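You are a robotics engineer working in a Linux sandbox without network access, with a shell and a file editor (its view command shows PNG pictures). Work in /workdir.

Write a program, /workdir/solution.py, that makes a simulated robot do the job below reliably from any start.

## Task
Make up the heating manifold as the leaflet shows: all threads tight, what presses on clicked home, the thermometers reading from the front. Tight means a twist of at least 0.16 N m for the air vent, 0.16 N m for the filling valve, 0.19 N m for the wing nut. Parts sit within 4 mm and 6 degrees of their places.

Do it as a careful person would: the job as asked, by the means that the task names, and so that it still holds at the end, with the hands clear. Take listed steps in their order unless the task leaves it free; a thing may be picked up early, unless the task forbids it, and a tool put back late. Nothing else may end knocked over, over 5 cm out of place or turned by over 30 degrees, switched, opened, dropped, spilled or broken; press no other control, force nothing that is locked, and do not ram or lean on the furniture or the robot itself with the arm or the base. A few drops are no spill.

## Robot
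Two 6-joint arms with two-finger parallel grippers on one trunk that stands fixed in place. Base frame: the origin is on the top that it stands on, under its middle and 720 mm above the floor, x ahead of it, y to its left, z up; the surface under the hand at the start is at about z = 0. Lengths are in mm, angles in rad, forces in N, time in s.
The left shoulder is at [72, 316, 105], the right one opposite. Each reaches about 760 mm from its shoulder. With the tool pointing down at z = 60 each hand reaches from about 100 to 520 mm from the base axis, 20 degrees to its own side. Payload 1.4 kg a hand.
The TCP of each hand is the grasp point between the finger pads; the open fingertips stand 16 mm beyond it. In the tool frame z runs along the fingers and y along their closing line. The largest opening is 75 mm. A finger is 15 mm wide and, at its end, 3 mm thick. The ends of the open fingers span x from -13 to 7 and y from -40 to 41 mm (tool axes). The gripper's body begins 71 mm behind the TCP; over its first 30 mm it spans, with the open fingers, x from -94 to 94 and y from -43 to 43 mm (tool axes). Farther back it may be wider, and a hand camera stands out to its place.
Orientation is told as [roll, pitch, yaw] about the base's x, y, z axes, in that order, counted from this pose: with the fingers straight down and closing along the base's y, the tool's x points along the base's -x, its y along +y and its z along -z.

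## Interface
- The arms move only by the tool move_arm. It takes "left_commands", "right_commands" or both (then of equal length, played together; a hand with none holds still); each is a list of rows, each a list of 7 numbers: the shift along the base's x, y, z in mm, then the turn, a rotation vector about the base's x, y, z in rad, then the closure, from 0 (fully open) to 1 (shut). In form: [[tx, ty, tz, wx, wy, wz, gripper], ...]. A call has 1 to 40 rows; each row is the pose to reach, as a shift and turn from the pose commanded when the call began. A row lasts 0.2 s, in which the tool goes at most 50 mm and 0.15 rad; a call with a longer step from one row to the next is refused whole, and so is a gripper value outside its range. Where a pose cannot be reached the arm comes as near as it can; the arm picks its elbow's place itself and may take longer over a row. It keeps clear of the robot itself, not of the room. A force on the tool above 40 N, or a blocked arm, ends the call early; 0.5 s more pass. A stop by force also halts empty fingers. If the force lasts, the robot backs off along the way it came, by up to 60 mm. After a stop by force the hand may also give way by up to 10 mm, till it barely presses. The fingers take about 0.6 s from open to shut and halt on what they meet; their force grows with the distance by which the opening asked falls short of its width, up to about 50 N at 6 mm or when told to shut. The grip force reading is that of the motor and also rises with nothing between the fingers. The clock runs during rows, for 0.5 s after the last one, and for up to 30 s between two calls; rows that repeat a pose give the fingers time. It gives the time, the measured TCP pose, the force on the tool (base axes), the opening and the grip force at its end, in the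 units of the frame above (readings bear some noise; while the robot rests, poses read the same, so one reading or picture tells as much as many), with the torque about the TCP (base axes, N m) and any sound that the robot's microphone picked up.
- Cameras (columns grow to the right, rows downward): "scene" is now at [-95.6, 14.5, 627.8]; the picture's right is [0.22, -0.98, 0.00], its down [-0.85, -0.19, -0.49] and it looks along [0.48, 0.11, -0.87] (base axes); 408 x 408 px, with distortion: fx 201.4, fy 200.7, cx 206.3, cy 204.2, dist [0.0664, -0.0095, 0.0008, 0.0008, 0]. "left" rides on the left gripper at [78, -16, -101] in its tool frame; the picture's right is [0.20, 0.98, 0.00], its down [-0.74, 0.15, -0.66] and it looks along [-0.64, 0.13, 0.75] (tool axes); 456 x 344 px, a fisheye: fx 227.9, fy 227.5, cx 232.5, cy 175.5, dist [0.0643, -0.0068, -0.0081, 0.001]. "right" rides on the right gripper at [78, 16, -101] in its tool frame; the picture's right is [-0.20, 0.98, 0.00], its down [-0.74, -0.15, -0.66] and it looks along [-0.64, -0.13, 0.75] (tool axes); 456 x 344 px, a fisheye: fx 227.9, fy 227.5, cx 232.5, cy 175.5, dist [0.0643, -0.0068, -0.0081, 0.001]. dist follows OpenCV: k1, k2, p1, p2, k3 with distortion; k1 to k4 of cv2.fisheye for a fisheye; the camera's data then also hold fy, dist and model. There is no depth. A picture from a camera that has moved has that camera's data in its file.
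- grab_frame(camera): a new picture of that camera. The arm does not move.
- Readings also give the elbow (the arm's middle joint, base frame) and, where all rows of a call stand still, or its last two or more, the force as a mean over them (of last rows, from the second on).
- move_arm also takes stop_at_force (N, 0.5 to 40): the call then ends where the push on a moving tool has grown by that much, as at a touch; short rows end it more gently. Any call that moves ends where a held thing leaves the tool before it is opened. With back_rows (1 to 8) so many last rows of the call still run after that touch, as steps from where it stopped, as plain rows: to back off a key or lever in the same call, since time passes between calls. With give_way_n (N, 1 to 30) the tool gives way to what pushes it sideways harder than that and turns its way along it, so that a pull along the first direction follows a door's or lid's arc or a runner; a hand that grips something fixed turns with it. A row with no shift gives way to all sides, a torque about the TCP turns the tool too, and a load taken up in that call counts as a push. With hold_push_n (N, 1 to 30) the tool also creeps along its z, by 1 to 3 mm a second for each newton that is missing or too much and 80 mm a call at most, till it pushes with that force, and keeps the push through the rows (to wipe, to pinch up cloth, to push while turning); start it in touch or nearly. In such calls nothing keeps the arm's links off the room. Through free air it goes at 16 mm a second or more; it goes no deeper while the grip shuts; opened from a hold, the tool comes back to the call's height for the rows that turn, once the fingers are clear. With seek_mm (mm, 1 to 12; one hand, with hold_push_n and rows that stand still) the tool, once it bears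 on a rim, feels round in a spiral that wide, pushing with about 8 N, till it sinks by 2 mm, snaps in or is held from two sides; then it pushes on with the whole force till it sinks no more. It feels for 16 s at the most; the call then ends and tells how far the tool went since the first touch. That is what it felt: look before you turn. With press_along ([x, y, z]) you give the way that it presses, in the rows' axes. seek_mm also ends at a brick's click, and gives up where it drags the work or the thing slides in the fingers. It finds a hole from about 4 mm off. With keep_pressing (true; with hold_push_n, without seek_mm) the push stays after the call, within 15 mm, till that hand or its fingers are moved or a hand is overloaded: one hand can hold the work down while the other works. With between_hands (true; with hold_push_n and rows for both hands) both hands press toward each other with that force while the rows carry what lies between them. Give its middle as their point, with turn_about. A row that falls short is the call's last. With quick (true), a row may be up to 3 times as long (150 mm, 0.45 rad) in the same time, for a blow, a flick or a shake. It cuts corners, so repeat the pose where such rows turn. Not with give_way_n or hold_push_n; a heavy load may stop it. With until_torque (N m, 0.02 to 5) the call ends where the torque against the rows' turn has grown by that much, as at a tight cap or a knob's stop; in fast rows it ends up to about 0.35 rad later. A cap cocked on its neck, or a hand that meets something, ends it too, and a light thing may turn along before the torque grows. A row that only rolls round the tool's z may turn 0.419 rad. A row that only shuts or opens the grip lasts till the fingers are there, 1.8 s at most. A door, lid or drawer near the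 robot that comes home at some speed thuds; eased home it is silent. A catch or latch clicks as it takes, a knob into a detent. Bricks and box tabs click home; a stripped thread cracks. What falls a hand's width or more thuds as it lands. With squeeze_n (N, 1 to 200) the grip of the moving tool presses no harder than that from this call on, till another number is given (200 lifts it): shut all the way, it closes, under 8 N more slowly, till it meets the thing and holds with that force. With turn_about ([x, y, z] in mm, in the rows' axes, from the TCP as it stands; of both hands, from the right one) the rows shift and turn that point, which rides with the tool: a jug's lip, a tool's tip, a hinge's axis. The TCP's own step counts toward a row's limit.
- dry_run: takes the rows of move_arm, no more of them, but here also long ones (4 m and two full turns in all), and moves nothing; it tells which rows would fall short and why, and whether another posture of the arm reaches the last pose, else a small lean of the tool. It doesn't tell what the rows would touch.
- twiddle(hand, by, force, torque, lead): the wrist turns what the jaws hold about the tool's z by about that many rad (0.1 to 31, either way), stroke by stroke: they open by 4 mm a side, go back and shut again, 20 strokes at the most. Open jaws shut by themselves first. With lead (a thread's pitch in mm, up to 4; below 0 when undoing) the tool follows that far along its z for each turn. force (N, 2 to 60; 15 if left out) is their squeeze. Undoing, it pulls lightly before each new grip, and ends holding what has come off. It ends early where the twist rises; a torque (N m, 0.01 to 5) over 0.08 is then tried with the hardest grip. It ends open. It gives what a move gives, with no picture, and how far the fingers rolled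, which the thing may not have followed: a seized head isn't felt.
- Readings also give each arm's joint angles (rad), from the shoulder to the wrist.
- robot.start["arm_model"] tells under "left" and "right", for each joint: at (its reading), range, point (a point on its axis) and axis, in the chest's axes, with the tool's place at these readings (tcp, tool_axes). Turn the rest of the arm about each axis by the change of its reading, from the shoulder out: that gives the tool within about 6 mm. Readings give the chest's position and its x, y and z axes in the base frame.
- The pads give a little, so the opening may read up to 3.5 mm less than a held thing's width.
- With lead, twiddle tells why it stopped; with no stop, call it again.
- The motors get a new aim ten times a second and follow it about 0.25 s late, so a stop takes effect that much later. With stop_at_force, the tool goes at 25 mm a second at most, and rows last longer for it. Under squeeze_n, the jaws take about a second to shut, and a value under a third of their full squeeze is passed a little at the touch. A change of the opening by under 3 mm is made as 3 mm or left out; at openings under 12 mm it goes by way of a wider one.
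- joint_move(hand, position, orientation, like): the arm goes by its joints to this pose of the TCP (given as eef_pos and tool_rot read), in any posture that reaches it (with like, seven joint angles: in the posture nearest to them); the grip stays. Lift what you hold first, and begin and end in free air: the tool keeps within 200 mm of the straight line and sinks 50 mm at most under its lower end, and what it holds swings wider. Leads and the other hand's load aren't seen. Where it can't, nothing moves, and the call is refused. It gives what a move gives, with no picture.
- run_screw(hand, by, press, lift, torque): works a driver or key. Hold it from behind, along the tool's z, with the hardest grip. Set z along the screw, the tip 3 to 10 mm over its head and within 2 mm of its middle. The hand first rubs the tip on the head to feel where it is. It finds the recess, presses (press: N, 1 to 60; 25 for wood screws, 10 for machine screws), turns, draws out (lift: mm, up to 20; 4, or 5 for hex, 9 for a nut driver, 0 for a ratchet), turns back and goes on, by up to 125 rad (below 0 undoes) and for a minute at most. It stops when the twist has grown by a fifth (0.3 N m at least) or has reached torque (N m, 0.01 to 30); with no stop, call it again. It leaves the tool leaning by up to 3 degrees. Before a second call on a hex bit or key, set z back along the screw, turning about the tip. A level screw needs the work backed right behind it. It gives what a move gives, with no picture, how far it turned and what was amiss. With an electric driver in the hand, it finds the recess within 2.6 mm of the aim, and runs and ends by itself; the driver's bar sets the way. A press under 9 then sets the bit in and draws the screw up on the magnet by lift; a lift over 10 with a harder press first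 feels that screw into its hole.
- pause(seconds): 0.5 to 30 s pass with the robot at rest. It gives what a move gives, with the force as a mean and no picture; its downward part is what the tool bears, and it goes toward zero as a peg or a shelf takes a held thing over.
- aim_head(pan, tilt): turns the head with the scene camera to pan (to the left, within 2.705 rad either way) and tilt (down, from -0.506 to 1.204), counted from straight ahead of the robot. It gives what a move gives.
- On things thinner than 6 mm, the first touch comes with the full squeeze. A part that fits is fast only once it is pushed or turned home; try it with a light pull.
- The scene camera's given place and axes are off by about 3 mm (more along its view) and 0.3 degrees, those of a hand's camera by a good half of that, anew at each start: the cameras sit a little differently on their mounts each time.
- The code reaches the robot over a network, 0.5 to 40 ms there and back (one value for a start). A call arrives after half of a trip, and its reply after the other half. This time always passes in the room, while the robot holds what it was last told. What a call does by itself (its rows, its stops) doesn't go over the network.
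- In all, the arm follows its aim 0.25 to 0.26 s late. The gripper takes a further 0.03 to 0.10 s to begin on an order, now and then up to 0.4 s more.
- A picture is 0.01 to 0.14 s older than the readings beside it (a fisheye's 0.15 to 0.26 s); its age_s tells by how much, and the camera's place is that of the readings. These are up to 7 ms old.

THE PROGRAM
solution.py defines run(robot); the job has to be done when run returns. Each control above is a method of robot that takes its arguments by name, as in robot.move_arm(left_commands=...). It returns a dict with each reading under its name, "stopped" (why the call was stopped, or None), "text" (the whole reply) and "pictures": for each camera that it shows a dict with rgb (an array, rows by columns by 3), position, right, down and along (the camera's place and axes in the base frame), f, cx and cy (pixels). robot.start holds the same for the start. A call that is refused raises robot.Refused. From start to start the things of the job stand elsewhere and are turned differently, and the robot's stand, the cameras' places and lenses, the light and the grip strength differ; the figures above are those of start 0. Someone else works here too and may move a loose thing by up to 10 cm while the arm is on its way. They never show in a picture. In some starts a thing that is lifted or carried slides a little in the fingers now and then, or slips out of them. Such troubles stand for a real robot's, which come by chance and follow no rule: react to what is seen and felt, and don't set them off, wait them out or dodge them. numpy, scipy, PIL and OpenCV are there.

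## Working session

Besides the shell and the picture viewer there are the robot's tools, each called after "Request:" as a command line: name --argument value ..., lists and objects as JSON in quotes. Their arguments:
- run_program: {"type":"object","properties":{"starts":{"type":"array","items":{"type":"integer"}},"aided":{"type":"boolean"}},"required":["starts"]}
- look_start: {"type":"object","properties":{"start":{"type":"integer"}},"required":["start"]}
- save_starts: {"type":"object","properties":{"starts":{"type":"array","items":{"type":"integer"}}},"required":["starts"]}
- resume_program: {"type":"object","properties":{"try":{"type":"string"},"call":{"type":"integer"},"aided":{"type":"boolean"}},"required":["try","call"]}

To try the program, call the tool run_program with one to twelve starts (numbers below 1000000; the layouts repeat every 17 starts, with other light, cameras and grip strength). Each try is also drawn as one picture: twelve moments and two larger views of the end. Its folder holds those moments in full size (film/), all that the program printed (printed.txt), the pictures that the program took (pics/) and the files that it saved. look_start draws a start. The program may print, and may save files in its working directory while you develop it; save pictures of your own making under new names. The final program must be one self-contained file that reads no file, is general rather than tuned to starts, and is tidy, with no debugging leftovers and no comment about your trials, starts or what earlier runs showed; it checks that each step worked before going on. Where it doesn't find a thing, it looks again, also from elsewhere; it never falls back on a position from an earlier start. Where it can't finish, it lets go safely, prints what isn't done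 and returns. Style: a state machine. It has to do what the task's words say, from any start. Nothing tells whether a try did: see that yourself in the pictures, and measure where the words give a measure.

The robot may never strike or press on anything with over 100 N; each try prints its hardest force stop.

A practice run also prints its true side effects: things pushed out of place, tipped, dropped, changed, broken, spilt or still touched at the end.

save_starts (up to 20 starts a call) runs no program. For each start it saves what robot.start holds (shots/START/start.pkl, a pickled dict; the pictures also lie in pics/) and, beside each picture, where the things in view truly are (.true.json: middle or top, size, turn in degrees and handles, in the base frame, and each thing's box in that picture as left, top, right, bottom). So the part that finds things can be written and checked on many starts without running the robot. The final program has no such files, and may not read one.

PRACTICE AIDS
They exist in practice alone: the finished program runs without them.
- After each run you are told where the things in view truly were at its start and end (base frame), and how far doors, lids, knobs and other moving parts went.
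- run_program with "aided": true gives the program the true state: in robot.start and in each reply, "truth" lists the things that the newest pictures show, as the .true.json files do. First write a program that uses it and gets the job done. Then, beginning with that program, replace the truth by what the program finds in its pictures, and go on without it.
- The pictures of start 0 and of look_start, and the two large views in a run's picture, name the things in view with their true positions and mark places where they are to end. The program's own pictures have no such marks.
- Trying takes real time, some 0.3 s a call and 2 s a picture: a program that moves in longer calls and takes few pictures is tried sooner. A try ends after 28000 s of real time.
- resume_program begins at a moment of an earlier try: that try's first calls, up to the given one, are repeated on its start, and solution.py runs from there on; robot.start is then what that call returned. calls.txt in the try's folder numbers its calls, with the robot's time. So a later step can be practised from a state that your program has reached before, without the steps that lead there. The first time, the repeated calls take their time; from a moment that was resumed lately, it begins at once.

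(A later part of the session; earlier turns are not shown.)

```bash
cd /workdir; cat src/f_arm.py
```

```text
# ---------------------------------------------------------------------------------------------- an arm

STIFFNESS = np.array([80e3, 80e3, 80e3, 10e3, 10e3, 10e3])
FLEX = np.array([1.0, 1.2, 2.5, 5.0, 5.0, 5.0]) * 1e-6
FRICTION = np.array([0.005, 0.008, 0.019, 0.0215, 0.0185, 0.0145])
SCATTER = np.array([0.0013, 0.008, 0.008, 0.003, 0.0022, 0.0025])
PLAY = np.array([0.0025, 0.0015, 0.001, 0.001, 0.001, 0.0015])
SCRUB_PUSH = 4.5
USUAL_ERROR = np.r_[np.zeros(6), 0, 0, -4, 0, -0.018, 0, 0.005, 0.008, 0.008]
ERROR_SPREAD = np.r_[0.012, 0.015, 0.02, 0.05, 0.035, 0.05, 10, 10, 4, 0.01, 0.008, 0.012, 0.004, 0.008, 0.006]


class Trouble(Exception):
    """A step didn't go as planned; the state machine decides how to go on."""


class NoWay(Trouble):
    """A place can't be come at; the arm is still in free air."""


class Slipped(Trouble):
    """The load has left the fingers."""


class Unseen(Trouble):
    """The manifold is not where it was thought to be."""


def say(*words):
    print(*words, flush=True)


def reported_pose(reply, hand):
    roll, pitch, yaw = reply[hand + '_tool_rot']
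    return pose(reply[hand + '_eef_pos'], rotation(yaw * EZ) @ rotation(pitch * EY) @ rotation(roll * EX) @ TOOL_DOWN)


def roll_pitch_yaw(T):
    R = T[:3, :3] @ TOOL_DOWN
    return [math.atan2(R[2, 1], R[2, 2]), -math.asin(R[2, 0]), math.atan2(R[1, 0], R[0, 0])]


class Arm:
    """One arm: its readings, the error of those readings, and moves that allow for the joints' friction.

    Joint angles are as the motors read them; tool poses are true ones. error holds the joints' offsets, the shift
    and turn of the trunk, and the sag of three joints.
    """

    def __init__(self, robot, hand):
        self.robot, self.hand = robot, hand
        self.error, self.sense = USUAL_ERROR.copy(), np.zeros(6)
        self.mount = self.told_mount = inverse(reported_pose(robot.start, hand)) @ Picture(robot.start['pictures'][hand]).pose
        self.q = self.aim = backward(hand, reported_pose(robot.start, hand))
        self.opening, self.adrift = OPEN, True
        self.load, self.held, self.firm, self.heard = None, None, True, ''
        self.note(robot.start)

    def note(self, reply, aims=()):
        """Takes in the readings after a call that led through these aims."""
        q = refined(self.hand, np.delete(reply[self.hand + '_joint angles'], 2), reported_pose(reply, self.hand), 0.0004)
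        middle, band = self.aim_for(q, 0) - q, self.friction(q)
        for aim in aims:
            step = np.clip(self.q, aim - middle - band, aim - middle + band) - self.q
            self.sense, self.q = np.clip(self.sense + step / PLAY, -1, 1), self.q + step
        if not len(aims):
            self.sense = np.clip(self.sense + (q - self.q) / PLAY, -1, 1)
        self.q, self.reply = q, reply
        self.width, self.twist = reply[self.hand + '_width'], reply[self.hand + '_moment'][2]
        self.push = reply.get(self.hand + '_mean force', reply[self.hand + '_force'])[2]
        self.heard += str(reply.get('heard') or '')

    @staticmethod
    def deviation(q, error):
        fore, pitch = np.sin(q[..., 1] + q[..., 2] - CRANK), np.sin(q[..., 1:4].sum(-1))
        sag = np.zeros_like(q)
        sag[..., 1:4] = error[12:] * np.stack([np.sin(q[..., 1]) + 0.6 * fore, fore + 0.33 * pitch, pitch], -1)
        return error[:6] + sag

    def slackened(self):
        """The joint angles less the play that the last movement has left and the flex under the load."""
        return self.q - PLAY * self.sense - FLEX * self.bearing(self.q)

    def tool(self, q=None, error=None, links=False):
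        q, error = self.slackened() if q is None else q, self.error if error is None else error
        T, centres = forward(self.hand, q + self.deviation(q, error), True)
        trunk = self.trunk(error)
        return (trunk @ T, apply(trunk, centres)) if links else trunk @ T

    @staticmethod
    def trunk(error):
        return nudged(shift(z=CHEST), error[6:12]) @ shift(z=-CHEST)

    def joints(self, T):
        q = backward(self.hand, inverse(self.trunk(self.error)) @ T)
        return q - self.deviation(q, self.error)

    def near_joints(self, T):
        """Joint angles that put the TCP at T, with the tool leaning outward where the wrist can't bend far enough."""
        T = np.array(T)
        for _ in range(5):
            q = self.joints(T)
            excess = np.clip(np.maximum(q[..., 3] - HIGHEST[3] + 0.07, 0.2 * (LOWEST[2] + 0.07 - q[..., 2])), 0, 0.3)
            turn = SIDE[self.hand] * q[..., 0]
            axis = np.cross(np.stack([np.sin(turn), -np.cos(turn), 0 * turn], -1)[..., None, :], -np.eye(3))
            lean = 0.6 * excess[..., None, None]
            T[..., :3, :3] = (np.eye(3) + np.sin(lean) * axis + (1 - np.cos(lean)) * axis @ axis) @ T[..., :3, :3]
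        return self.joints(T)

    def rows(self, aims, opening, step=44.0):
        """Rows for move_arm that lead from the present aim through these aims, and the aim of each row."""
        dense = [self.aim]
        for goal in aims:
            for count in itertools.count(1):
                piece = np.linspace(dense[-1], goal, count + 1)
                T = forward(self.hand, piece)
                if (np.linalg.norm(np.diff(T[:, :3, 3], axis=0), axis=1).max() < step
                        and np.linalg.norm(np.diff(T[:, :3, :3], axis=0), axis=(1, 2)).max() < step / 230):
                    break
            dense += list(piece[1:])
        T = forward(self.hand, np.array(dense))
        steps = np.array([difference(A, T[0]) for A in T])
        for before, step in zip(steps, steps[1:]):
            if length(step[3:] - before[3:]) > pi:
                step[3:] -= 2 * pi * unit(step[3:])
        return [[*map(float, step), 1 - opening / OPEN] for step in steps[1:]], dense[1:]

    def send(self, aims, opening=None, rest=0, step=44.0, **options):
        """Leads the motors' aim through the given joint angles, then lets rest rows pass."""
        self.opening = self.opening if opening is None else float(np.clip(opening, 0, OPEN))
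        aims = [np.clip(q, LOWEST + 0.004, HIGHEST - 0.004) for q in aims]
        aims += aims[-1:] * rest
        while aims:
            rows, aims = self.rows(aims, self.opening, step)
            count = next((k for k, row in enumerate(rows) if k == 40 or length(row[3:6]) > 2.9), len(rows))
            self.note(self.robot.move_arm(**{self.hand + '_commands': rows[:count]}, **options), aims[:count])
            if self.reply['stopped'] or 'short' in self.reply['text']:
                self.aim, self.adrift = self.q, True
                why = self.reply['stopped'] or 'it fell short'
                raise (Slipped if 'left the tool' in why else Trouble)(f'the {self.hand} arm was stopped ({why})')
            self.aim, aims = aims[count - 1], aims[count:]

    def would_pass(self, path):
        """Whether the robot's own guard lets the arm follow this path."""
        rows = self.rows(path, self.opening, 70.0)[0]
        rows = rows[::-1][::math.ceil(len(rows) / 40)][::-1]
        try:
            return 'short' not in self.robot.dry_run(**{self.hand + '_commands': rows})['text']
        except self.robot.Refused:
            return False

    def anchor(self):
        """Sets the motors' aim outright: move_arm only shifts it, and after a stop or a long way it is not quite known."""
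        aim = np.clip(self.aim_for(self.q, 0) if self.adrift else self.aim, LOWEST + 0.01, HIGHEST - 0.01)
        T, self.adrift = forward(self.hand, aim), False
        try:
            self.note(self.robot.joint_move(hand=self.hand, position=T[:3, 3].tolist(), orientation=roll_pitch_yaw(T),
                                            like=np.insert(aim, 2, 0).tolist()))
            self.aim = aim
        except self.robot.Refused as refusal:
            say('trouble:', refusal)

    def back_off(self, height, opening):
        """After a stop: eases off, sets the fingers and goes straight up."""
        self.anchor()
        self.grip(opening)
        self.rise(height)

    def torques(self, q, force, point, torque=(0, 0, 0)):
        """The joints' torques (N mm) with which the tool exerts a force at this point of its own, and a torque."""
        lever = forward(self.hand, q)[:3, :3] @ point
        return jacobian(self.hand, q).T @ np.r_[force, np.cross(lever, force) + torque]

    def lead(self, q, force, point, torque=(0, 0, 0)):
        """How far the aim must run ahead of q for the tool to exert them without moving."""
        return self.torques(q, force, point, torque) * (1 / STIFFNESS + FLEX)

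    def bearing(self, q):
        """The joints' torques that carry the load."""
        if self.load is None:
            return np.zeros(6)
        return self.torques(q, self.load.kind.weight * EZ, apply(self.held, self.load.kind.middle))

    def friction(self, q):
        """How far each joint lags behind its aim; at the shoulder this grows with the weight that it bears."""
        weight = abs(sin(q[1]) + 0.6 * sin(q[1] + q[2] - CRANK) + 0.2 * sin(q[1:4].sum()))
        return FRICTION + np.eye(6)[1] * 0.016 * weight

    def aim_for(self, q, way):
        """The aim that brings the joints to q when they move this way (-1, 0 or 1 each)."""
        band = self.friction(q)
        return q + self.bearing(q) / STIFFNESS + way * band - 0.2 * (band - FRICTION)

    def follow(self, path, opening=None, rest=3, step=44.0, exact=False):
        """Moves along a path of postures, each joint's aim running ahead by its lag; exact takes that up before each leg."""
        aims, last, way = [], self.q, np.zeros(6)
        for q in path:
            q = q + FLEX * self.bearing(q)
            before, way = way, np.where(np.abs(q - last) > 0.004, np.sign(q - last), 0)
            aims += [self.aim_for(last, 0.8 * way)] * int(exact and (way != before).any()) + [self.aim_for(q, way)]
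            last = q
        self.send(aims, opening, rest, step)

    def jog(self, steps, extra=0.0):
        """A small move of some joints, while the others stay at rest in the middle of their friction."""
        start, way = self.q, np.sign(steps)
        count = int(np.abs(steps).max() / 0.012) + 2
        self.send([self.aim_for(start + t * steps, way * min(1.0, 0.75 + t)) + t * way * extra
                   for t in np.linspace(0, 1, count)], rest=3)

    def raised(self, q, heights):
        """The postures with the TCP at these heights straight above that of q; far out, only shoulder and wrist move."""
        start, postures = forward(self.hand, q)[:3, 3], np.tile(q, (len(heights), 1))
        outward = (start - arm_base(self.hand)) * (1, 1, 0)
        if length(outward) < 190:
            return backward(self.hand, np.array([shift(z=h) @ forward(self.hand, q) for h in heights]))
        outward = unit(outward)
        for _ in range(4):
            T, centres = forward(self.hand, postures, True)
            miss = start + np.outer(heights, EZ) - T[:, :3, 3]
            shoulder, knuckle = (T[:, :3, 3] - centres[:, k] for k in (0, 2))
            postures[:, 1] -= miss[:, 2] / np.maximum(shoulder @ outward, 90)
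            miss = start - forward(self.hand, postures)[:, :3, 3]
            postures[:, 3] -= miss @ outward / np.maximum(-knuckle[:, 2], 150)
            postures[:, 3] = np.minimum(postures[:, 3], max(q[3], HIGHEST[3] - 0.04))
        return postures

    def correction(self, goal, point, slack):
        """Joint steps that bring the tool to goal, and the miss that remains if only the shoulder moves.

        point is the tool's point that matters most, slack what may be missed there (3 shifts, 3 turns). The shoulder
        is always free, as it makes the last way down; other joints move only where that is worth their scatter.
        """
        lowered, offset = self.slackened(), shift(*point)
        for _ in range(3):
            lowered[1] += (goal @ offset - self.tool(lowered) @ offset)[2, 3] / self.sink(lowered, point)
        T = self.tool(lowered)
        J = self.rates(lowered, point)
        miss = difference(goal @ offset, T @ offset)
        A, b, best = J / slack[:, None], miss / slack, (np.inf, None)
        for mask in itertools.product((0, 1), (1,), (0, 1), (0, 1), (0, 1), (0, 1)):
            steps = np.linalg.solve((A.T @ A) * np.outer(mask, mask) + np.eye(6) * 50, (A.T @ b) * mask)
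            noise = (np.delete(A, 2, 0) * SCATTER * mask)[:, [0, 2, 3, 4, 5]]
            cost = length(b - A @ steps) ** 2 + (noise ** 2).sum() + 0.15 * sum(mask)
            best = min(best, (cost, steps), key=lambda pair: pair[0])
        return best[1] + lowered - self.slackened(), miss

    def rates(self, q, point):
        """The shift of a point of the tool and the tool's turn for a unit step of each joint."""
        J = jacobian(self.hand, q)
        J[:3] += np.cross(J[3:].T, forward(self.hand, q)[:3, :3] @ point).T
        return J

    def sink(self, q, point):
        """How far a point of the tool moves up for a unit step of the shoulder."""
        T, centres = forward(self.hand, q, True)
        return -max(float((apply(T, point) - centres[0]) @ unit(centres[0] - arm_base(self.hand))), 60.0)

    def approach(self, goal, point, slack, above, opening=None):
        """From over goal, comes straight down till the tool is this far above it."""
        q, height = self.slackened() + self.correction(goal, point, slack)[0], (self.tool() - goal)[2, 3]
        self.follow(self.raised(q, np.linspace(height, above, int(abs(height - above) / 15) + 2)), opening, step=14.0, exact=True)

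    def rise(self, height, opening=None):
        heights = np.linspace(0, height, int(height / 12) + 2)[1:]
        self.follow(self.raised(self.slackened(), heights), opening, step=16.0, exact=True)

    def steer(self, goal, point, slack, tries=6):
        """Trims the posture until lowering the shoulder alone leads to goal. Gives the miss that remains."""
        extra = np.zeros(6)
        for _ in range(tries):
            steps, miss = self.correction(goal, point, slack)
            steps[1], start = 0, self.q
            if not steps.any() or length(miss / slack) < 1:
                return miss
            below = (goal - self.tool(self.slackened() + steps))[2] @ (*point, 1)
            steps[1] = (below > -1) * (below + 3) / self.sink(self.q, point)
            self.jog(steps + PLAY * (np.sign(steps) - self.sense) * (steps != 0), extra)
            stuck = (steps != 0) & ((self.q - start) * np.sign(steps) < 0.4 * np.abs(steps))
            extra = np.where(stuck, extra + 0.18 * FRICTION, extra / 2)
        return self.correction(goal, point, slack)[1]

    def lower(self, height, point, within=1.5):
        """Lowers a point of the tool to this height with the shoulder alone; gives how far above it stays."""
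        for attempt in range(3):
            above = apply(self.tool(), point)[2] - height
            if above < within or attempt == 2:
                return above
            self.jog(np.eye(6)[1] * above / -self.sink(self.q, point), 0.005 * attempt)

    def scrub(self, point, radius, turn, first):
        """Rubs the load to and fro on the rim that it rests on, with the wrist; says whether it has sunk in.

        The strokes form a star of this radius that begins at the heading first; turn is a wiggle about the upright.
        """
        centre, drag, top = self.q, 1.2, None
        J = self.rates(centre, point)
        wrist = np.vstack([np.zeros((3, 3)), np.linalg.pinv(J[[0, 1, 5], 3:] * [[1], [1], [100]], 0.02) * (1, 1, 100)])
        for k in range(11):
            reach = (radius + 0.45 * drag + 0.5) * (k > 0)
            azimuth = first + (k - 1) * 0.8 * pi + (k > 5) * 0.2 * pi
            start, goal = self.q, centre + wrist @ (reach * cos(azimuth), reach * sin(azimuth), turn * (k % 3 - 1))
            goal[:3] = start[:3]
            stroke, way = (J[:3] @ (goal - start)) * (1, 1, 0), np.tanh((goal - start) / 0.003) + np.eye(6)[1]
            force = drag * unit(stroke) * (k > 0) - SCRUB_PUSH * EZ
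            lead = self.torques(start, force, point) / STIFFNESS
            self.send([self.aim_for(start + t * (goal - start), way) + lead for t in (0.25, 0.5, 0.75, 1)], rest=1)
            height, short = apply(self.tool(), point)[2], (J[:3] @ (goal - self.q)) @ unit(stroke)
            log('     scrub', k, 'at', (J[:3] @ (self.q - centre)), 'short', short, 'drag', drag, 'F', self.push)
            top = height if top is None else top
            if height < top - 3:
                break
            drag = float(np.clip(drag + 0.17 * short * (k > 0), 0.3, 7))
        self.send([self.aim_for(np.r_[self.q[:3], centre[3:]], np.eye(6)[1])], rest=2)
        return height < top - 3

    def bear_down(self, point, most):
        """Pushes the load straight down, harder and harder till it is heard to snap home, and eases off again."""
        q = self.q
        for force in np.arange(8, most + 4, 3):
            self.send([self.aim_for(q, 0) + self.lead(q, -force * EZ, point)], rest=3)
            log('     press', force, 'F', self.push, 'z', apply(self.tool(), point)[2], self.heard)
            if self.snapped() or self.push > most:
                break
        q = self.q - FLEX * self.torques(self.q, -force * EZ, point)
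        self.send([self.aim_for(q, 0) + self.lead(q, -f * EZ, point) for f in np.linspace(force, 0, 5)], rest=2)

    def snapped(self):
        return 'snap' in self.heard or 'click' in self.heard

    def grip(self, opening):
        self.send([self.aim_for(self.q, 0)], opening, rest=3)

    def look(self):
        """A picture from the hand's camera, with the camera's true pose and the hand's own shape."""
        picture = Picture(self.robot.grab_frame(camera=self.hand)['pictures'][self.hand])
        self.q = refined(self.hand, self.q, picture.pose @ inverse(self.told_mount), 0.001)
        picture.arm, picture.q, picture.opening = self, self.slackened(), self.width
        picture.update()
        return picture

    def find_mount(self, pictures):
        """Measures where the camera really sits on the hand, from how it sees the fingers."""
        steps = []
        for picture in pictures:
            shape, T = picture.hand[0]
            fit = fit_edges(picture, shape, T, information([2.5] * 3 + [0.003] * 3), ground=ANY, spans=(12, 8, 5, 3, 2))
            if fit.support > 0.7:
                steps.append(difference(inverse(fit.pose), self.mount))
        if steps:
            self.mount = nudged(self.mount, np.median(steps, 0))


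class Calibration:
    """Fits the errors of both arms' readings to what their cameras have seen.

    sightings are (picture, Fit) of the plate. landmarks are parts at rest, each with the height of its middle and a
    list of (picture, ray); the rays must meet at that height. The arms share all errors but the joints' offsets.
    """

    def __init__(self, arms):
        self.arms, self.sightings, self.landmarks = arms, [], []
        self.usual, self.spread = (np.r_[v[:6], v] for v in (USUAL_ERROR, ERROR_SPREAD))
        self.errors = self.usual.copy()

    def share(self, arm, errors):
        first = 6 * self.arms.index(arm)
        return np.r_[errors[first:first + 6], errors[12:]]

    def solve(self, plate):
        steps = self.spread * 1e-3
        for _ in range(3):
            @functools.lru_cache(None)
            def cameras(view):
                return np.array([view.arm.tool(view.q, self.share(view.arm, self.errors + step))
                                 for step in (0, *np.diag(steps))]) @ view.arm.mount

            terms = []
            for view, fit in self.sightings:
                seen = inverse(cameras(view)) @ plate
                J = np.array([difference(T, seen[0]) for T in seen[1:]]).T / steps
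                spread = 4 * fit.cov + J[:, :12] @ J[:, :12].T * 0.0015 ** 2 + np.diag([0.2] * 3 + [6e-6] * 3)
                terms.append((J, difference(fit.pose, seen[0]), np.linalg.inv(spread)))
            for height, views in self.landmarks:
                T = np.array([cameras(view) for view, _ in views])
                rays = np.einsum('neij,nj->nei', T[..., :3, :3], np.array([ray for _, ray in views]))
                p = (T[..., :3, 3] + rays * (height - T[..., 2:3, 3]) / rays[..., 2:])[..., :2]
                for spot in p - p.mean(0):
                    terms.append(((spot[1:] - spot[0]).T / steps, -spot[0], np.eye(2) / 1.3 ** 2))
            matrix = np.diag(1 / self.spread ** 2)
            vector = matrix @ (self.usual - self.errors)
            for J, miss, weight in terms:
                weight = weight / max(1.0, math.sqrt(miss @ weight @ miss / len(miss)) / 2)
                matrix, vector = matrix + J.T @ weight @ J, vector + J.T @ weight @ miss
            self.errors = self.errors + np.linalg.solve(matrix, vector)
        for arm in self.arms:
            arm.error = self.share(arm, self.errors)
```

```bash
cd /workdir; cat src/g_room.py
```

```text
# ------------------------------------------------------------------------- what is known of the bench

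HEAD_POST = np.array([(0.0, 0.0, 0.0), (-96.0, 14.0, 628.0)])
PARKED = np.array([-1.0, -0.15, 1.25, 1.1, pi / 2, 0.0])


class Body:
    """A thing on the bench. A part has a kind, and a place once it sits on the manifold.

    picture and fit tell how it was first seen, failures lists the hands and tool poses that didn't get hold of it,
    and dial_read says whether a thermometer's heading is known.
    """

    def __init__(self, shape, T, kind=None, merit=0.0):
        self.shape, self.pose, self.kind, self.merit = shape, T, kind, merit
        self.place = self.picture = self.fit = None
        self.views, self.failures, self.dial_read = [], [], False

    @property
    def middle(self):
        return apply(self.pose, self.kind.middle)

    @property
    def rest(self):
        return min(self.kind.rests, key=lambda rest: abs(math.acos(rest[2, 2]) - angle_between(self.pose[:3, 2], EZ)))

    def overlaps(self, other):
        points = apply(inverse(self.pose) @ other.pose, other.kind.skin[0])
        return (self.shape.distance(points, 5.0) < 3).mean() > 0.22 or length(self.middle - other.middle) < 18

    def settled(self, eye, floor=0.0):
        """Its pose, levelled and slid along the line of sight from eye till it rests at the height floor."""
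        axis = 0 if self.rest is self.kind.rests[0] else 2
        rest, ray = shift(z=floor) @ self.rest, self.middle - eye
        middle = apply(rest, self.kind.middle)
        yaw = heading(self.pose[:3, axis]) - heading(rest[:3, axis])
        return shift(*(eye + ray * (middle[2] - eye[2]) / ray[2])) @ spin(EZ, yaw) @ shift(*-middle) @ rest


class Place:
    """Where a part of this kind goes, in this step of the leaflet: on the plate, or on the bar that has the place base.

    turn is the way round that the part is put, seen its seat as last seen, in the frame of an arm's readings, and
    sight the level direction in which the camera then looked at it.
    """

    def __init__(self, step, name, base, x, y, z, label=None):
        self.step, self.kind, self.base, self.local, self.label = step, KINDS[name], base, shift(x, y, z), label or name
        self.part, self.turn, self.seen, self.sight = None, np.eye(4), None, EX
        self.fast, self.done, self.tries = False, False, 0

    def pose(self, plate):
        if self.base is None:
            return plate.pose @ self.local
        return (self.base.part.pose if self.base.done else self.base.pose(plate)) @ self.local


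def leaflet_places():
    """The places of all parts, in the leaflet's order."""
    red, blue = Place(3, 'red bar', None, BAR_X, 0, BAR_Z), Place(3, 'blue bar', None, -BAR_X, 0, BAR_Z)
    places = [Place(2, 'control unit', None, UNIT_X, 0, PLATE_TOP), red, blue]
    for step, name, z in ((4, 'clamp', CLAMP_Z), (5, 'wing nut', CLAMP_Z + CLAMP_TOP)):
        places += [Place(step, name, None, 0, -side * STUD_Y, z, f'{hand} {name}') for hand, side in SIDE.items()]
    for step, name, bar in ((6, 'flow meter', red), (7, 'actuator', blue)):
        places += [Place(step, name, bar, 0, y, BAR_TOP, f'{name} {k + 1}') for k, y in enumerate(CIRCUITS)]
    ends = ((8, 'red thermometer', red, 1), (8, 'blue thermometer', blue, 1), (9, 'filling valve', blue, -1), (9, 'air vent', red, -1))
    return places + [Place(step, name, bar, 0, side * END_Y, BLOCK_TOP) for step, name, bar, side in ends]


def in_camera(picture, bodies):
    return [(body.shape, inverse(picture.pose) @ body.pose) for body in bodies]


def segment_distance(p, a, b):
    t = np.clip(((p - a) * (b - a)).sum(-1) / ((b - a) ** 2).sum(-1), 0, 1)
    return np.linalg.norm(p - a - t[..., None] * (b - a), axis=-1)


class Sweep:
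    """A picture made ready for searching: a grid of rays, and which of them none of the bodies accounts for.

    Without bodies it only serves to measure.
    """

    def __init__(self, picture, bodies):
        self.picture, self.pitch = picture, 3 if picture.fisheye else 1
        self.uv = np.stack(np.meshgrid(*[np.arange(0, n, self.pitch) for n in picture.size]), -1)
        self.open = picture.inside(self.uv)
        if bodies is not None:
            self.rays = picture.rays(self.uv.reshape(-1, 2))
            self.hide(picture.hand + in_camera(picture, bodies))

    def hide(self, bodies):
        index = np.nonzero(self.open.ravel())[0]
        self.open.ravel()[index[first_hit(bodies, self.rays[index])[1] >= 0]] = False

    def shows(self, uv):
        x, y = (np.clip(np.rint(uv[..., k] / self.pitch).astype(int), 0, self.open.shape[1 - k] - 1) for k in (0, 1))
        return self.open[y, x]

    def spots(self, colour, height, wanted, pitch):
        """Places on the bench where a point at this height would show in this colour."""
        picture = self.picture
        rays = self.rays[(self.open & (picture.suit(self.uv, colour) > 0.45)).ravel()] @ picture.pose[:3, :3].T
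        rays = rays[rays[:, 2] < -0.35]
        p = picture.pose[:3, 3] + rays * (height - picture.pose[2, 3]) / rays[:, 2:]
        return np.unique(np.rint(p[wanted(p)] * (1, 1, 0) / pitch), axis=0) * pitch

    def scores(self, skin, T, spots):
        """For a shape at T above each spot: the area that shows in the right colours, and its share of all."""
        picture, (point, normal, colour, area) = self.picture, skin
        point, normal, camera = apply(T, point), normal @ T[:3, :3].T, inverse(picture.pose)
        facing = unit(picture.pose[:3, 3] - spots) @ normal.T
        centre = apply(camera, spots).astype(np.float32)[:, None]
        uv, rim = (picture.pixels(centre + (p @ camera[:3, :3].T).astype(np.float32)) for p in (point, point + 5 * normal))
        front = np.maximum(facing, 0) * (colour != ANY)
        right = (front * self.shows(uv) * (2 * picture.suit(uv, colour) - 1)).sum(1)
        spill = ((np.abs(facing) < 0.3) * self.shows(rim) * picture.suit(rim, colour)).sum(1)
        return (right - 0.5 * spill) * area, right / (front.sum(1) + 1e-6)

    def guesses(self, skin, rest, key, colour, yaws, wanted, pitch=5.0, count=6, apart=20.0):
        """The likeliest poses of a shape that rests in this way, by colour alone; two headings for each place."""
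        key = apply(rest, key)
        spots = self.spots(colour, key[2], wanted, pitch)
        if not len(spots):
            return []
        turns = [spin(EZ, yaw) @ shift(-key[0], -key[1]) @ rest for yaw in yaws]
        if len(spots) > 60 and len(turns) > 1:
            rough = [column[::4] for column in skin[:3]] + [skin[3]]
            best = np.max([self.scores(rough, T, spots)[0] for T in turns], 0)
            spots = spots[np.argsort(-best)[:max(60, 25 * count)]]
        score, share = np.array([self.scores(skin, T, spots) for T in turns]).transpose(1, 0, 2)
        found = []
        for _ in range(count):
            turn, spot = np.unravel_index(np.argmax(score), score.shape)
            if score[turn, spot] <= 0:
                break
            near = np.linalg.norm(spots - spots[spot], axis=1) < apart
            other = np.where(np.outer(np.abs(wrap(yaws - yaws[turn])) > 1, near), score, -np.inf)
            pairs = [(turn, spot), np.unravel_index(np.argmax(other), score.shape)]
            pairs = pairs[:1 + (other.max() > 0.5 * score[turn, spot])]
            found += [shift(*spots[s]) @ turns[t] for t, s in pairs if share[t, s] > 0.12]
            score[:, near] = -np.inf
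        return found

    def parts(self, kind, wanted, bodies, count=6, floor=0.0, pitch=5.0):
        """Parts of this kind that the picture may show, the most convincing first."""
        picture, found = self.picture, []
        others = picture.hand + in_camera(picture, bodies)
        for rest, (key, colour) in itertools.product(kind.rests, kind.keys):
            span = pi if len(kind.turns) == 2 else 2 * pi
            yaws = np.arange(0, span, min(pi / 12, 12 / kind.size.max()))
            yaws = yaws[:1] if kind.round and rest is kind.rests[0] else yaws
            for T in self.guesses(kind.skin, shift(z=floor) @ rest, key, colour, yaws, wanted, pitch, count):
                part = self.measure(kind, T, others, spans=(7, 4, 2.5, 2) if picture.fisheye else (3, 2, 1.5))
                if part.merit > 0.12:
                    found.append(part)
        return sorted(found, key=lambda part: -part.merit)

    def measure(self, kind, T, others, spans):
        """The part fitted to the picture from the resting pose T on, with a merit from 0 to 1."""
        picture = self.picture
        roll = 0.2 if abs(T[2, 2]) < 0.5 else 0.01
        along = unit(np.cross(np.cross(EZ, T[:3, 2]), EZ)) if roll > 0.1 else EX
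        axes = picture.pose[:3, :3].T @ np.array([along, np.cross(EZ, along), EZ]).T
        T = inverse(picture.pose) @ T
        prior = information([12, 12, 2.0, roll, 0.06 if len(kind.rests) > 2 else 0.015, 0.3], axes, T[:3, :3] @ kind.middle)
        fit = fit_edges(picture, kind.shape, T, prior, others, spans=spans)
        T = kind.levelled(picture.pose @ fit.pose)
        spot = T[None, :3, 3] * (1, 1, 0)
        share = self.scores(kind.skin, shift(*-spot[0]) @ T, spot)[1][0]
        for patch in kind.patches:
            share *= 0.15 + 0.85 * ramp(self.scores(patch, shift(*-spot[0]) @ T, spot)[1][0], -0.7, -0.1)
        if CHROME in kind.shape.colour:
            share *= (ramp(share, 0.1, 0.55) * ramp(fit.bare, 0.2, 0.7) * min(1.0, fit.count / 36)) ** 2
        part = Body(kind.shape, T, kind, fit.support ** 2 * math.sqrt(max(share, 0)) * min(1.0, fit.count / 18))
        part.picture, part.fit = picture, fit
        return part


def colour_share(picture, kind, T, others):
    """How well what shows of a part at T (camera axes) suits its colours, and how much of it shows."""
    point, normal, colour, _ = kind.skin
    p = apply(T, point)
    front, uv = np.maximum(-(unit(p) * (normal @ T[:3, :3].T)).sum(1), 0) * (colour != ANY), picture.pixels(p)
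    shown = front * picture.inside(uv) * (first_hit([(kind.shape, T)] + others, unit(p))[0] > np.linalg.norm(p, axis=1) - 1.5)
    return shown @ picture.suit(uv, colour) / (shown.sum() + 1e-6), shown.sum() / front.sum()


def dial_heading(picture, T):
    """The pose of a thermometer, turned so that its x axis points to the top of the dial, and how clear that is."""
    r, a = np.meshgrid(np.arange(2, 16.1, 0.5), np.radians(np.arange(360)), indexing='ij')
    x, y = r * np.cos(a), r * np.sin(a)
    p = apply(inverse(picture.pose) @ T, np.stack([x, y, 0 * x + DIAL_TOP], -1))
    seen = first_hit(picture.hand, unit(p.reshape(-1, 3)))[0].reshape(r.shape) > np.linalg.norm(p, axis=-1)
    uv = picture.pixels(p)
    light = picture.colour_at(uv).min(-1)
    ink = np.clip(1 - light / np.median(light, 1, keepdims=True), 0, 0.5) * seen
    ticks = (r > 12.5) * (np.abs(wrap(a)) < 2.3) * np.exp(-(r * wrap(a, pi / 6)) ** 2)
    text = np.exp(-((x + 9) / 3.3) ** 4 - (y / 4.8) ** 4)
    needle = (r < 10.5) * np.exp(-(r * wrap(a - 1.49)) ** 2)
    marks = (2 * ticks + 0.5 * text + needle) * np.sqrt(r)
    marks, ink = (v - v.mean(1, keepdims=True) for v in (marks, ink * np.sqrt(r)))
    match = np.fft.irfft((np.fft.rfft(ink) * np.fft.rfft(marks).conj()).sum(0)) / (length(ink) * length(marks) + 1e-9)
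    return T @ spin(EZ, np.radians(np.argmax(match))), float(match.max()) * (picture.inside(uv).mean() > 0.97)


class Room:
    """The plate, the leaflet, the parts and the two arms, and how much room they leave.

    phantoms are parts that were thought to be seen but were not there on a closer look.
    """

    def __init__(self, arms):
        self.arms, self.parts, self.phantoms = arms, [], []
        self.plate = self.leaflet = None

    def bodies(self, without=None):
        carried = [arm.load for arm in self.arms]
        return [body for body in [self.plate, self.leaflet] + self.parts
                if body is not None and body is not without and body not in carried]

    def gap(self, points, without=None, reach=45.0, bench=True):
        """Distance of points from the bench and what stands on it."""
        gap = np.minimum(points[:, 2], reach) if bench else np.full(len(points), reach)
        for body in self.bodies(without):
            radius = length(body.shape.high - body.shape.low) / 2 + reach
            centre = apply(body.pose, (body.shape.high + body.shape.low) / 2)
            near = np.nonzero(((points - centre) ** 2).sum(1) < radius ** 2)[0]
            if len(near):
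                gap[near] = np.minimum(gap[near], body.shape.distance(apply(inverse(body.pose), points[near]), reach))
        return gap

    def robot_gap(self, arm, points, centres):
        """Distance of points (n, m, 3) from the head's post, the arm's own base and upper arm, and the other arm."""
        shoulder, elbow = centres[:, None, 0], centres[:, None, 1]
        limbs = [(*HEAD_POST, 48), (shoulder, elbow, 32), (shoulder, shoulder + EZ, 54)]
        for other in self.arms:
            limbs.append((arm_base(other.hand) * (1, 1, 0), arm_base(other.hand) * (1, 1, 0.75), 60 if other is arm else 50))
            if other is not arm:
                T, chain = other.tool(PARKED, links=True)
                chain = [*chain, T[:3, 3]]
                limbs += [(a, b, r) for a, b, r in zip(chain, chain[1:], (70, 55, 45, 125))]
        return np.min([segment_distance(points, a, b) - r for a, b, r in limbs], 0)

    def clearance(self, arm, q, opening, without=None, load=None, tips=0.0):
        """For each posture in q, the least gap between the arm, with its load (points, tool axes), and all else.

        tips is allowed in addition between the fingers and the bench top.
        """
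        if not len(q):
            return np.zeros(0)
        T, centres = arm.tool(q, links=True)
        balls = hand_balls(arm.hand, round(opening))
        if load is not None:
            balls = np.vstack([balls, np.c_[load, np.zeros(len(load))]])
        points, radius = apply(T, balls[:, :3]), balls[:, 3]
        own = (self.robot_gap(arm, points, centres) - radius).min(1)
        if self.plate is not None:
            studs = apply(inverse(T) @ self.plate.pose, STUD_TIPS).reshape(-1, 3)
            gap = hand_shape(round(opening)).distance(studs, 65.0) - 4 - 5 * ramp(-studs[:, 2], 25, 45)
            own = np.minimum(own, gap.reshape(len(q), -1).min(1))
        t = np.array([0.3, 0.6, 1.0])[:, None]
        links = np.concatenate([centres[:, 1:2] + t * (centres[:, 2:3] - centres[:, 1:2]), centres[:, 3:]], 1)
        own = np.minimum(own, (segment_distance(links, *HEAD_POST) - 85).min(1))
        points, radius = np.concatenate([points, links], 1), np.r_[radius, np.full(4, 36.0)]
        gap = self.gap(points.reshape(-1, 3), without, 55.0).reshape(len(q), -1)
        gap = np.where((gap == points[..., 2]) & (radius == 0), gap + tips, gap)
        return np.minimum(own, (gap - radius).min(1))

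    def on_bench(self, p):
        """Which points lie where a loose part could be, within the arms' reach and before the leaflet."""
        flat = p[:, :2]
        reach = np.min([np.linalg.norm(flat - arm_base(hand)[:2], axis=1) for hand in SIDE], 0)
        ok = (reach < 730) & (reach > 60) & (flat[:, 0] > 40) & (np.abs(flat[:, 1]) < 720)
        if self.leaflet is not None:
            local = apply(inverse(self.leaflet.pose), p)
            ok &= (local[:, 0] < 0) | (np.abs(local[:, 1]) > 211)
        return ok & (np.linalg.norm(flat, axis=1) > 60)

    def from_bars(self, p):
        """How far points lie outside the patch of bench that the two bars cover in the end."""
        local = apply(inverse(self.plate.pose), p)[..., :2] - (0, 9)
        return np.linalg.norm(np.maximum(np.abs(local) - (76, 191), 0), axis=-1)

    def floor(self, p):
        return PLATE_TOP * (self.plate.shape.distance(apply(inverse(self.plate.pose), p * (1, 1, 0))[None])[0] < 0.5)

    def loose(self, kind=None):
        return [part for part in self.parts if part.place is None and kind in (None, part.kind)]

    def mounted(self):
        return [part for part in self.bodies() if part.place is not None]

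    def doubted(self, part):
        return any(other.kind is part.kind and length(other.middle - part.middle) < 30 for other in self.phantoms)

    def add(self, found):
        """Takes in newly seen parts; of two that claim the same room, the more convincing one stays."""
        for part in found:
            at_foot = part.kind.weight < 1 and min(length((part.middle - arm_base(hand))[:2]) for hand in SIDE) < 98
            part.merit *= 0.4 if at_foot or self.doubted(part) else 1
            rivals = [other for other in self.parts if other.overlaps(part) or part.overlaps(other)]
            twin = next((other for other in rivals if other.kind is part.kind and other.rest is part.rest), part)
            part.views = twin.views
            if part.merit > 0.6 and part.kind.size.max() < 120 and all(view is not part.picture for view, _ in part.views):
                part.views.append((part.picture, apply(part.fit.pose, part.kind.middle)))
            if all(other.place is None and other.merit < part.merit for other in rivals):
                self.parts = [other for other in self.parts if other not in rivals] + [part]

    def keep_best(self):
        """Forgets unconvincing parts of each kind of which too many were seen."""
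        ranked = sorted(self.parts, key=lambda part: (part.place is None, -part.merit))
        self.parts = [part for kind in KINDS.values() for rank, part in enumerate(p for p in ranked if p.kind is kind)
                      if rank < kind.count or part.merit > 0.4]
```

```bash
cd /workdir; cat src/h_plan.py
```

```text
# ------------------------------------------------------------------------------------------- planning

HOVER = 45.0
REGRASP_COST = 4.0
BENCH_HALF = 530.0


class Move:
    """One pick and place: the arm, the part, the number of the grasp and the opening before it.

    stops are the poses in which the part may be set down on the bench; they are None if it goes to its place.
    """

    def __init__(self, arm, part, number, opening, stops, cost):
        self.arm, self.part, self.number, self.opening, self.stops, self.cost = arm, part, number, opening, stops, cost


def load_points(arm):
    return None if arm.load is None else apply(arm.held, arm.load.kind.hull)


def column(arm, T, heights):
    """The postures with the tool at these heights above T."""
    return arm.near_joints(np.array([shift(z=h) @ T for h in heights]))


def posture_cost(arm, T):
    """How awkward it is to work with the tool at T; infinite where the arm can't."""
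    q = arm.joints(T)
    room = leeway(q)
    return np.where(room > 0.04, 1.5 * ramp(-room, -0.2, -0.04) ** 2 + ramp(-q[..., 2], -0.85, -0.4) ** 2
                    + 2 * (1 + T[..., 2, 2]), np.inf)


def bench_cost(kind, T, numbers=slice(None)):
    """For grasps of a part that rests at T: how near the hand comes to the bench, and how lopsided it holds."""
    tools, widths, loose = T @ kind.grasps[numbers], kind.widths[numbers], kind.loose[numbers]
    cost = np.full(len(tools), np.inf)
    suited = np.where(loose, abs(T[2, 2] - kind.rests[-1][2, 2]) < 0.5, np.abs(tools[:, 2, 1]) < (0.55 if kind.round else 0.2))
    index = np.nonzero(suited & (tools[:, 2, 2] < -0.4))[0]
    for width in np.unique(widths[index]):
        some = index[widths[index] == width]
        balls = hand_balls('right', round(min(width + 16, OPEN)))
        height = apply(tools[some], balls[:, :3])[..., 2] - balls[:, 3]
        tips, body = height[:, balls[:, 2] > -12].min(1), height[:, balls[:, 2] <= -12].min(1)
        cost[some] = np.where((tips > 0.5) & (body > 2.5), 2 * ramp(-body, -14, -2.5) ** 2 + ramp(-tips, -3, 0), np.inf)
    return cost + 8 * tools[:, 2, 1] ** 2 + 4.0 * loose


def view_cost(T):
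    """How poorly the camera tells where a part lies between the fingers, when it looks along the bench."""
    return 2 * ramp(-T[..., 2, :3] @ unit(CAMERA * (1, 0, 1)), -0.55, -0.2) ** 2


def mount_cost(arm, kind, T):
    """Beyond posture_cost: pressing and turning go best with the wrist above the work, and turning with it wound back."""
    cost = posture_cost(arm, T) + 1.5 * ramp(-arm.joints(T)[..., 2], -0.95, -0.5) ** 2
    if kind.joint != 'lay':
        wrist = TOOL * T[..., :2, 2] + (kind.joint == 'press') * TOOL_OFFSET * T[..., :2, 0]
        cost = cost + (np.linalg.norm(wrist, axis=-1) / 55) ** 4
    if kind.joint == 'screw':
        cost = cost + 0.4 * (SIDE[arm.hand] * arm.joints(T)[..., 5] - LOWEST[5])
    return cost


class Planner:
    """Chooses grasps, places to set a part down on the way, and paths."""

    def __init__(self, room):
        self.room, self.barred = room, []
        self.random = np.random.default_rng(1)
        self.views = self.random.uniform([-1.5, -0.6, 0.6, 0.0, 0.8, -1.9], [1.7, 1.1, 2.3, 1.45, 2.34, 1.9], (24000, 6))

    def route(self, arm, goal, opening, beyond=()):
        """A clear path to the posture goal, or None. The robot's guard has to let it pass, and the postures beyond it."""
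        start, load = arm.q, load_points(arm)
        ends = self.room.clearance(arm, np.array([start, goal]), opening, load=load)
        if ends[1] < 0 or leeway(goal) < 0.02:
            return None
        swing = np.array([550, 550, 450, 300, 250, 130]) + (0 if load is None else np.abs(load).max())

        def clear(a, b, ample):
            q = np.linspace(a, b, int(np.abs(b - a) @ swing / 22) + 3)
            gaps, most, slope = (ends, 16.0, 0.04) if ample else (np.minimum(ends, 5), 8.0, 0.015)
            need = np.min([np.full(len(q), most)] + [gap - 2 + slope * np.abs(q - end) @ swing
                                                     for gap, end in zip(gaps, (start, goal))], 0)
            return all((self.room.clearance(arm, q[k::4], opening, load=load) > need[k::4]).all() for k in (2, 0, 1, 3))

        def lifted(q, height):
            return column(arm, arm.tool(q), [height])[0]

        def trials():
            yield []
            for height in (40, 80, 130, 190):
                up = [lifted(q, max(15.0, height + 70 - arm.tool(q)[2, 3])) for q in (start, goal)]
                yield from ([up[1]], [up[0]], up)
            for _ in range(40):
                up = [lifted(q, self.random.uniform(20, 160)) for q in (start, goal)]
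                via = (up[0] + up[1]) / 2 + self.random.normal(0, 1, 6) * (0.35, 0.2, 0.3, 0.3, 0.3, 0.5)
                yield [up[0], via, up[1]]

        refusals = 0
        for ample in (True, False):
            for vias in trials():
                path = [start, *(np.clip(q, LOWEST + 0.05, HIGHEST - 0.05) for q in vias), goal]
                if all(clear(a, b, ample) for a, b in zip(path, path[1:])):
                    if arm.would_pass(path[1:] + list(beyond)):
                        return path[1:]
                    refusals += 1
                    if refusals > 4:
                        return None
        return None

    def room_cost(self, arm, T, opening, part, width, present):
        """How tight it is for the hand to come down to T, close to this width on the part and go up again.

        It is infinite where the hand would touch anything; present says whether the part is in the open fingers' way.
        """
        q = arm.raised(arm.joints(T), (0, 15, 30, HOVER))
        if any(other is arm and np.abs(posture - q[0]).max() < 0.2 for other, posture in self.barred):
            return np.inf
        gap = self.room.clearance(arm, q, opening, None if present else part, tips=6.0).min()
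        if gap < 1 or leeway(q).min() < 0.02 or self.room.clearance(arm, q[:2], width, part, tips=6.0).min() < 0.5:
            return np.inf
        return 3 * ramp(-gap, -7, -1) ** 2

    def best_tool(self, arm, tools, cost, part, width, spares, present=False, most=10):
        """Of these tool poses, each with a cost so far, the one that is best with the room it finds.

        Gives its whole cost, its number and the best opening; that is width and one of the spares, the first if it can.
        """
        best = np.inf, None, None
        for k in np.argsort(cost)[:most]:
            for rank, opening in enumerate(np.minimum(width + np.array(spares), OPEN)):
                if cost[k] + 0.4 * rank < best[0]:
                    total = cost[k] + 0.4 * rank + self.room_cost(arm, tools[k], opening, part, width, present)
                    best = (total, k, opening) if total < best[0] else best
        return best

    def placing(self, arm, part, targets, grip, width, final, most=24):
        """Of the poses in which the part may be set down with this grasp, the number of the best and its cost."""
        tools = targets @ grip
        cost = mount_cost(arm, part.kind, tools) if final else posture_cost(arm, tools) + 8 * tools[:, 2, 1] ** 2
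        cost, k, _ = self.best_tool(arm, tools, cost, part, width, [12], most=most)
        return k, cost

    def margins(self, part, poses):
        """How much room there is to spare around the part in each of these poses on the bench."""
        room = self.room
        hull = apply(poses, part.kind.hull[:16 + int(part.kind.size.max() / 7)])
        gaps = [room.gap(hull.reshape(-1, 3), part, 50.0, bench=False).reshape(hull.shape[:2]), room.from_bars(hull) - 30,
                BENCH_HALF - np.abs(hull[..., 1] - room.plate.pose[1, 3]), hull[..., 0] - 20]
        gaps += [np.linalg.norm(hull[..., :2] - foot[:2], axis=2) - 105 for foot in (*map(arm_base, SIDE), 0 * EX)]
        return np.min(gaps, (0, 2), initial=50)

    def stations(self, part, rests):
        """Free places on the bench for the part in each of these ways to rest, with a cost for each."""
        kind, room, bulky = part.kind, self.room, part.kind.size.max() > 300
        spots = np.array([(x, y, 0.0) for x in range(130, 531, 25) for y in range(-550, 551, 25)])
        reach = np.min([np.linalg.norm(spots[:, :2] - arm_base(hand)[:2], axis=1) for hand in SIDE], 0)
        gap = np.minimum(room.gap(spots + 20 * EZ, part, 110.0, bench=False), room.from_bars(spots) - 25)
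        gap -= kind.size[:2].min() / 2
        keep = (reach > (150 if bulky else 190)) & (reach < 440) & (gap > (7 if bulky else 22)) & room.on_bench(spots)
        spots, poses, costs = spots[keep][np.argsort(-gap[keep])], [], []
        for rest in rests:
            chosen = []
            for yaw in [0] if kind.alike and rest is kind.rests[0] else np.arange(0, 2 * pi, pi / (12 if bulky else 6)):
                T = np.array([shift(*spot) @ spin(EZ, yaw) @ rest for spot in spots]).reshape(-1, 4, 4)
                gap, first = self.margins(part, T), len(chosen)
                for k in np.argsort(-gap, kind='stable'):
                    if gap[k] > 7 and all(length((T[k] - other)[:2, 3]) > 45 for other, _ in chosen[first:]):
                        chosen.append((T[k], 1.5 * ramp(-gap[k], -50, -14) ** 2 + 3 * ramp(-gap[k], -14, -7)))
            poses.append(np.array([T for T, _ in chosen]).reshape(-1, 4, 4))
            costs += [cost + length((T - part.pose)[:2, 3]) / 600 + 3.0 * (not kind.round and rest is not kind.rests[0])
                      for T, cost in chosen]
        return poses, np.array(costs)

    def visit_costs(self, kind, poses, families=slice(None)):
        """For each arm, pose (all resting alike) and family of grasps: the cost of working there, were nothing in the way."""
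        costs = np.full((len(self.room.arms), len(poses), kind.family.max() + 1), np.inf, np.float32)
        base = bench_cost(kind, poses[0])
        usable = np.nonzero((base < np.inf) & np.isin(kind.family, np.arange(costs.shape[2])[families]))[0]
        for a, arm in enumerate(self.room.arms):
            for some in batches(usable, 1 + 20000 // len(poses)):
                cost = posture_cost(arm, poses[:, None] @ kind.grasps[some]) + base[some]
                for k, family in enumerate(kind.family[some]):
                    costs[a, :, family] = np.minimum(costs[a, :, family], cost[:, k])
        return costs

    @staticmethod
    def cheapest_way(kind, poses, visits, tolls, mounts, least):
        """The cost and the steps (arm, place, family) from place 0 to the goal (place -1), with least to two stops.

        A part may be stood up leaning a little, that is with the tool placed as for a steeper family.
        """
        steeper = [np.arange(len(kind.steeper))]
        for _ in kind.leaning_costs[1:]:
            steeper.append(kind.steeper[steeper[-1]])
        steeper, lying = np.array(steeper), poses[:, 2, 2] < 0.7
        extra = np.where(np.outer(lying, kind.leaning_costs), np.inf, kind.leaning_costs)
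        drops, onward, values = visits, [mounts], []
        for families, cost in zip(steeper[1:], np.float32(extra.T[1:])):
            drops = np.minimum(drops, visits[..., families] + cost[:, None])
        for _ in range(2):
            values.append(np.float32((visits + onward[-1][:, None]).min((0, 2)) + tolls))
            onward.append((drops + values[-1][:, None]).min(1))
        totals = [(visits[:, 0] + cost).min() if stops >= least else np.inf for stops, cost in enumerate(onward)]
        steps, place = [], 0
        for stops in range(int(np.argmin(totals)), -1, -1):
            a, family = np.unravel_index(np.argmin(visits[:, place] + onward[stops]), mounts.shape)
            steps.append((a, place, family))
            place = int(np.argmin(drops[a, :, family] + values[stops - 1])) if stops else -1
            lean = np.argmin(visits[a, place, steeper[:, family]] + extra[place]) if stops else 0
            steps.append((a, place, steeper[lean, family]))
        return min(totals), steps

    def plan(self, part, goal, least=0):
        """The next move on the part's cheapest way to its goal with at least so many stops, or None.

        The way is first sought as if nothing stood about; then the room at each of its steps is checked.
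        """
        kind, arms = part.kind, self.room.arms
        goals, poses, tolls, loose = goal @ kind.turns, part.pose[None], np.array([np.inf]), kind.loose[kind.first]
        mounts = np.full((len(arms), len(loose)), np.inf, np.float32)
        mounts[:, ~loose] = [mount_cost(arm, kind, goals[:, None] @ kind.grasps[kind.first[~loose]]).min(0) for arm in arms]
        visits, checked, widened = self.visit_costs(kind, poses), {}, False
        for _ in range(500):
            total, steps = self.cheapest_way(kind, poses, visits, tolls, mounts, least)
            if total > REGRASP_COST + 2 and not widened:
                stations, costs = self.stations(part, kind.rests[:1] + kind.rests[1:][-1:])
                start = np.where(loose, visits[:, 0].min(0), 0)
                useful = start <= min(np.sort(start[loose])[:60].max(initial=0), 99)
                visits = np.concatenate([visits] + [self.visit_costs(kind, T, useful) for T in stations if len(T)], 1)
                poses, tolls, widened = np.concatenate([poses] + stations), np.r_[tolls, costs + REGRASP_COST], True
                continue
            if total == np.inf:
                break
            unchecked = [step for step in steps if step not in checked]
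            if not unchecked:
                (a, _, _), (_, place, family) = steps[:2]
                number, opening = checked[steps[0]]
                tools = poses[place] @ kind.grasps[kind.family == family]
                return Move(arms[a], part, number, opening, None if place < 0 else tools @ inverse(kind.grasps[number]), total)
            a, place, family = step = unchecked[0]
            members, width = np.nonzero(kind.family == family)[0], kind.widths[kind.first[family]]
            if place < 0:
                checked[step], mounts[a, family] = self.placing(arms[a], part, goals, kind.grasps[members[0]], width, True)
                continue
            tools = poses[place] @ kind.grasps[members]
            cost = posture_cost(arms[a], tools) + bench_cost(kind, poses[place], members) + view_cost(tools) * (place == 0)
            for hand, tool in part.failures * (place == 0):
                alike = np.linalg.norm(tools[:, :3, :3] - tool[:3, :3], axis=(1, 2)) < 0.5
                cost = cost + 3.0 * alike * (hand == arms[a].hand)
            visits[a, place, family], k, opening = self.best_tool(arms[a], tools, cost, part, width, [22, 14], place == 0)
            checked[step] = None if k is None else (members[k], opening)
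        return None

    def viewpoints(self, arm, picture, points):
        """Postures in free air, and for each how well its camera would see each of the points (0 to 1)."""
        T = arm.tool(self.views)
        camera = T @ arm.mount
        keep = (T[:, 2, 3] > 135) & (T[:, 2, 2] < -0.55) & (camera[:, 2, 3] > 190) & (camera[:, 2, 3] < 330)
        sweep, sight = Sweep(picture, []), []
        sweep.open = cv2.erode(sweep.open.astype(np.uint8), np.ones((11, 11), np.uint8), borderValue=0) > 0
        for some in batches(camera[keep], 200):
            p = apply(inverse(some), points).astype(np.float32)
            distance = np.linalg.norm(p, axis=2)
            steep = (some[:, 2, 3, None] - points[:, 2]) / distance
            sight.append(np.float32(sweep.shows(picture.pixels(p)) * ramp(-distance, -440, -310) * ramp(steep, 0.45, 0.65)))
        return self.views[keep], np.concatenate(sight)
```

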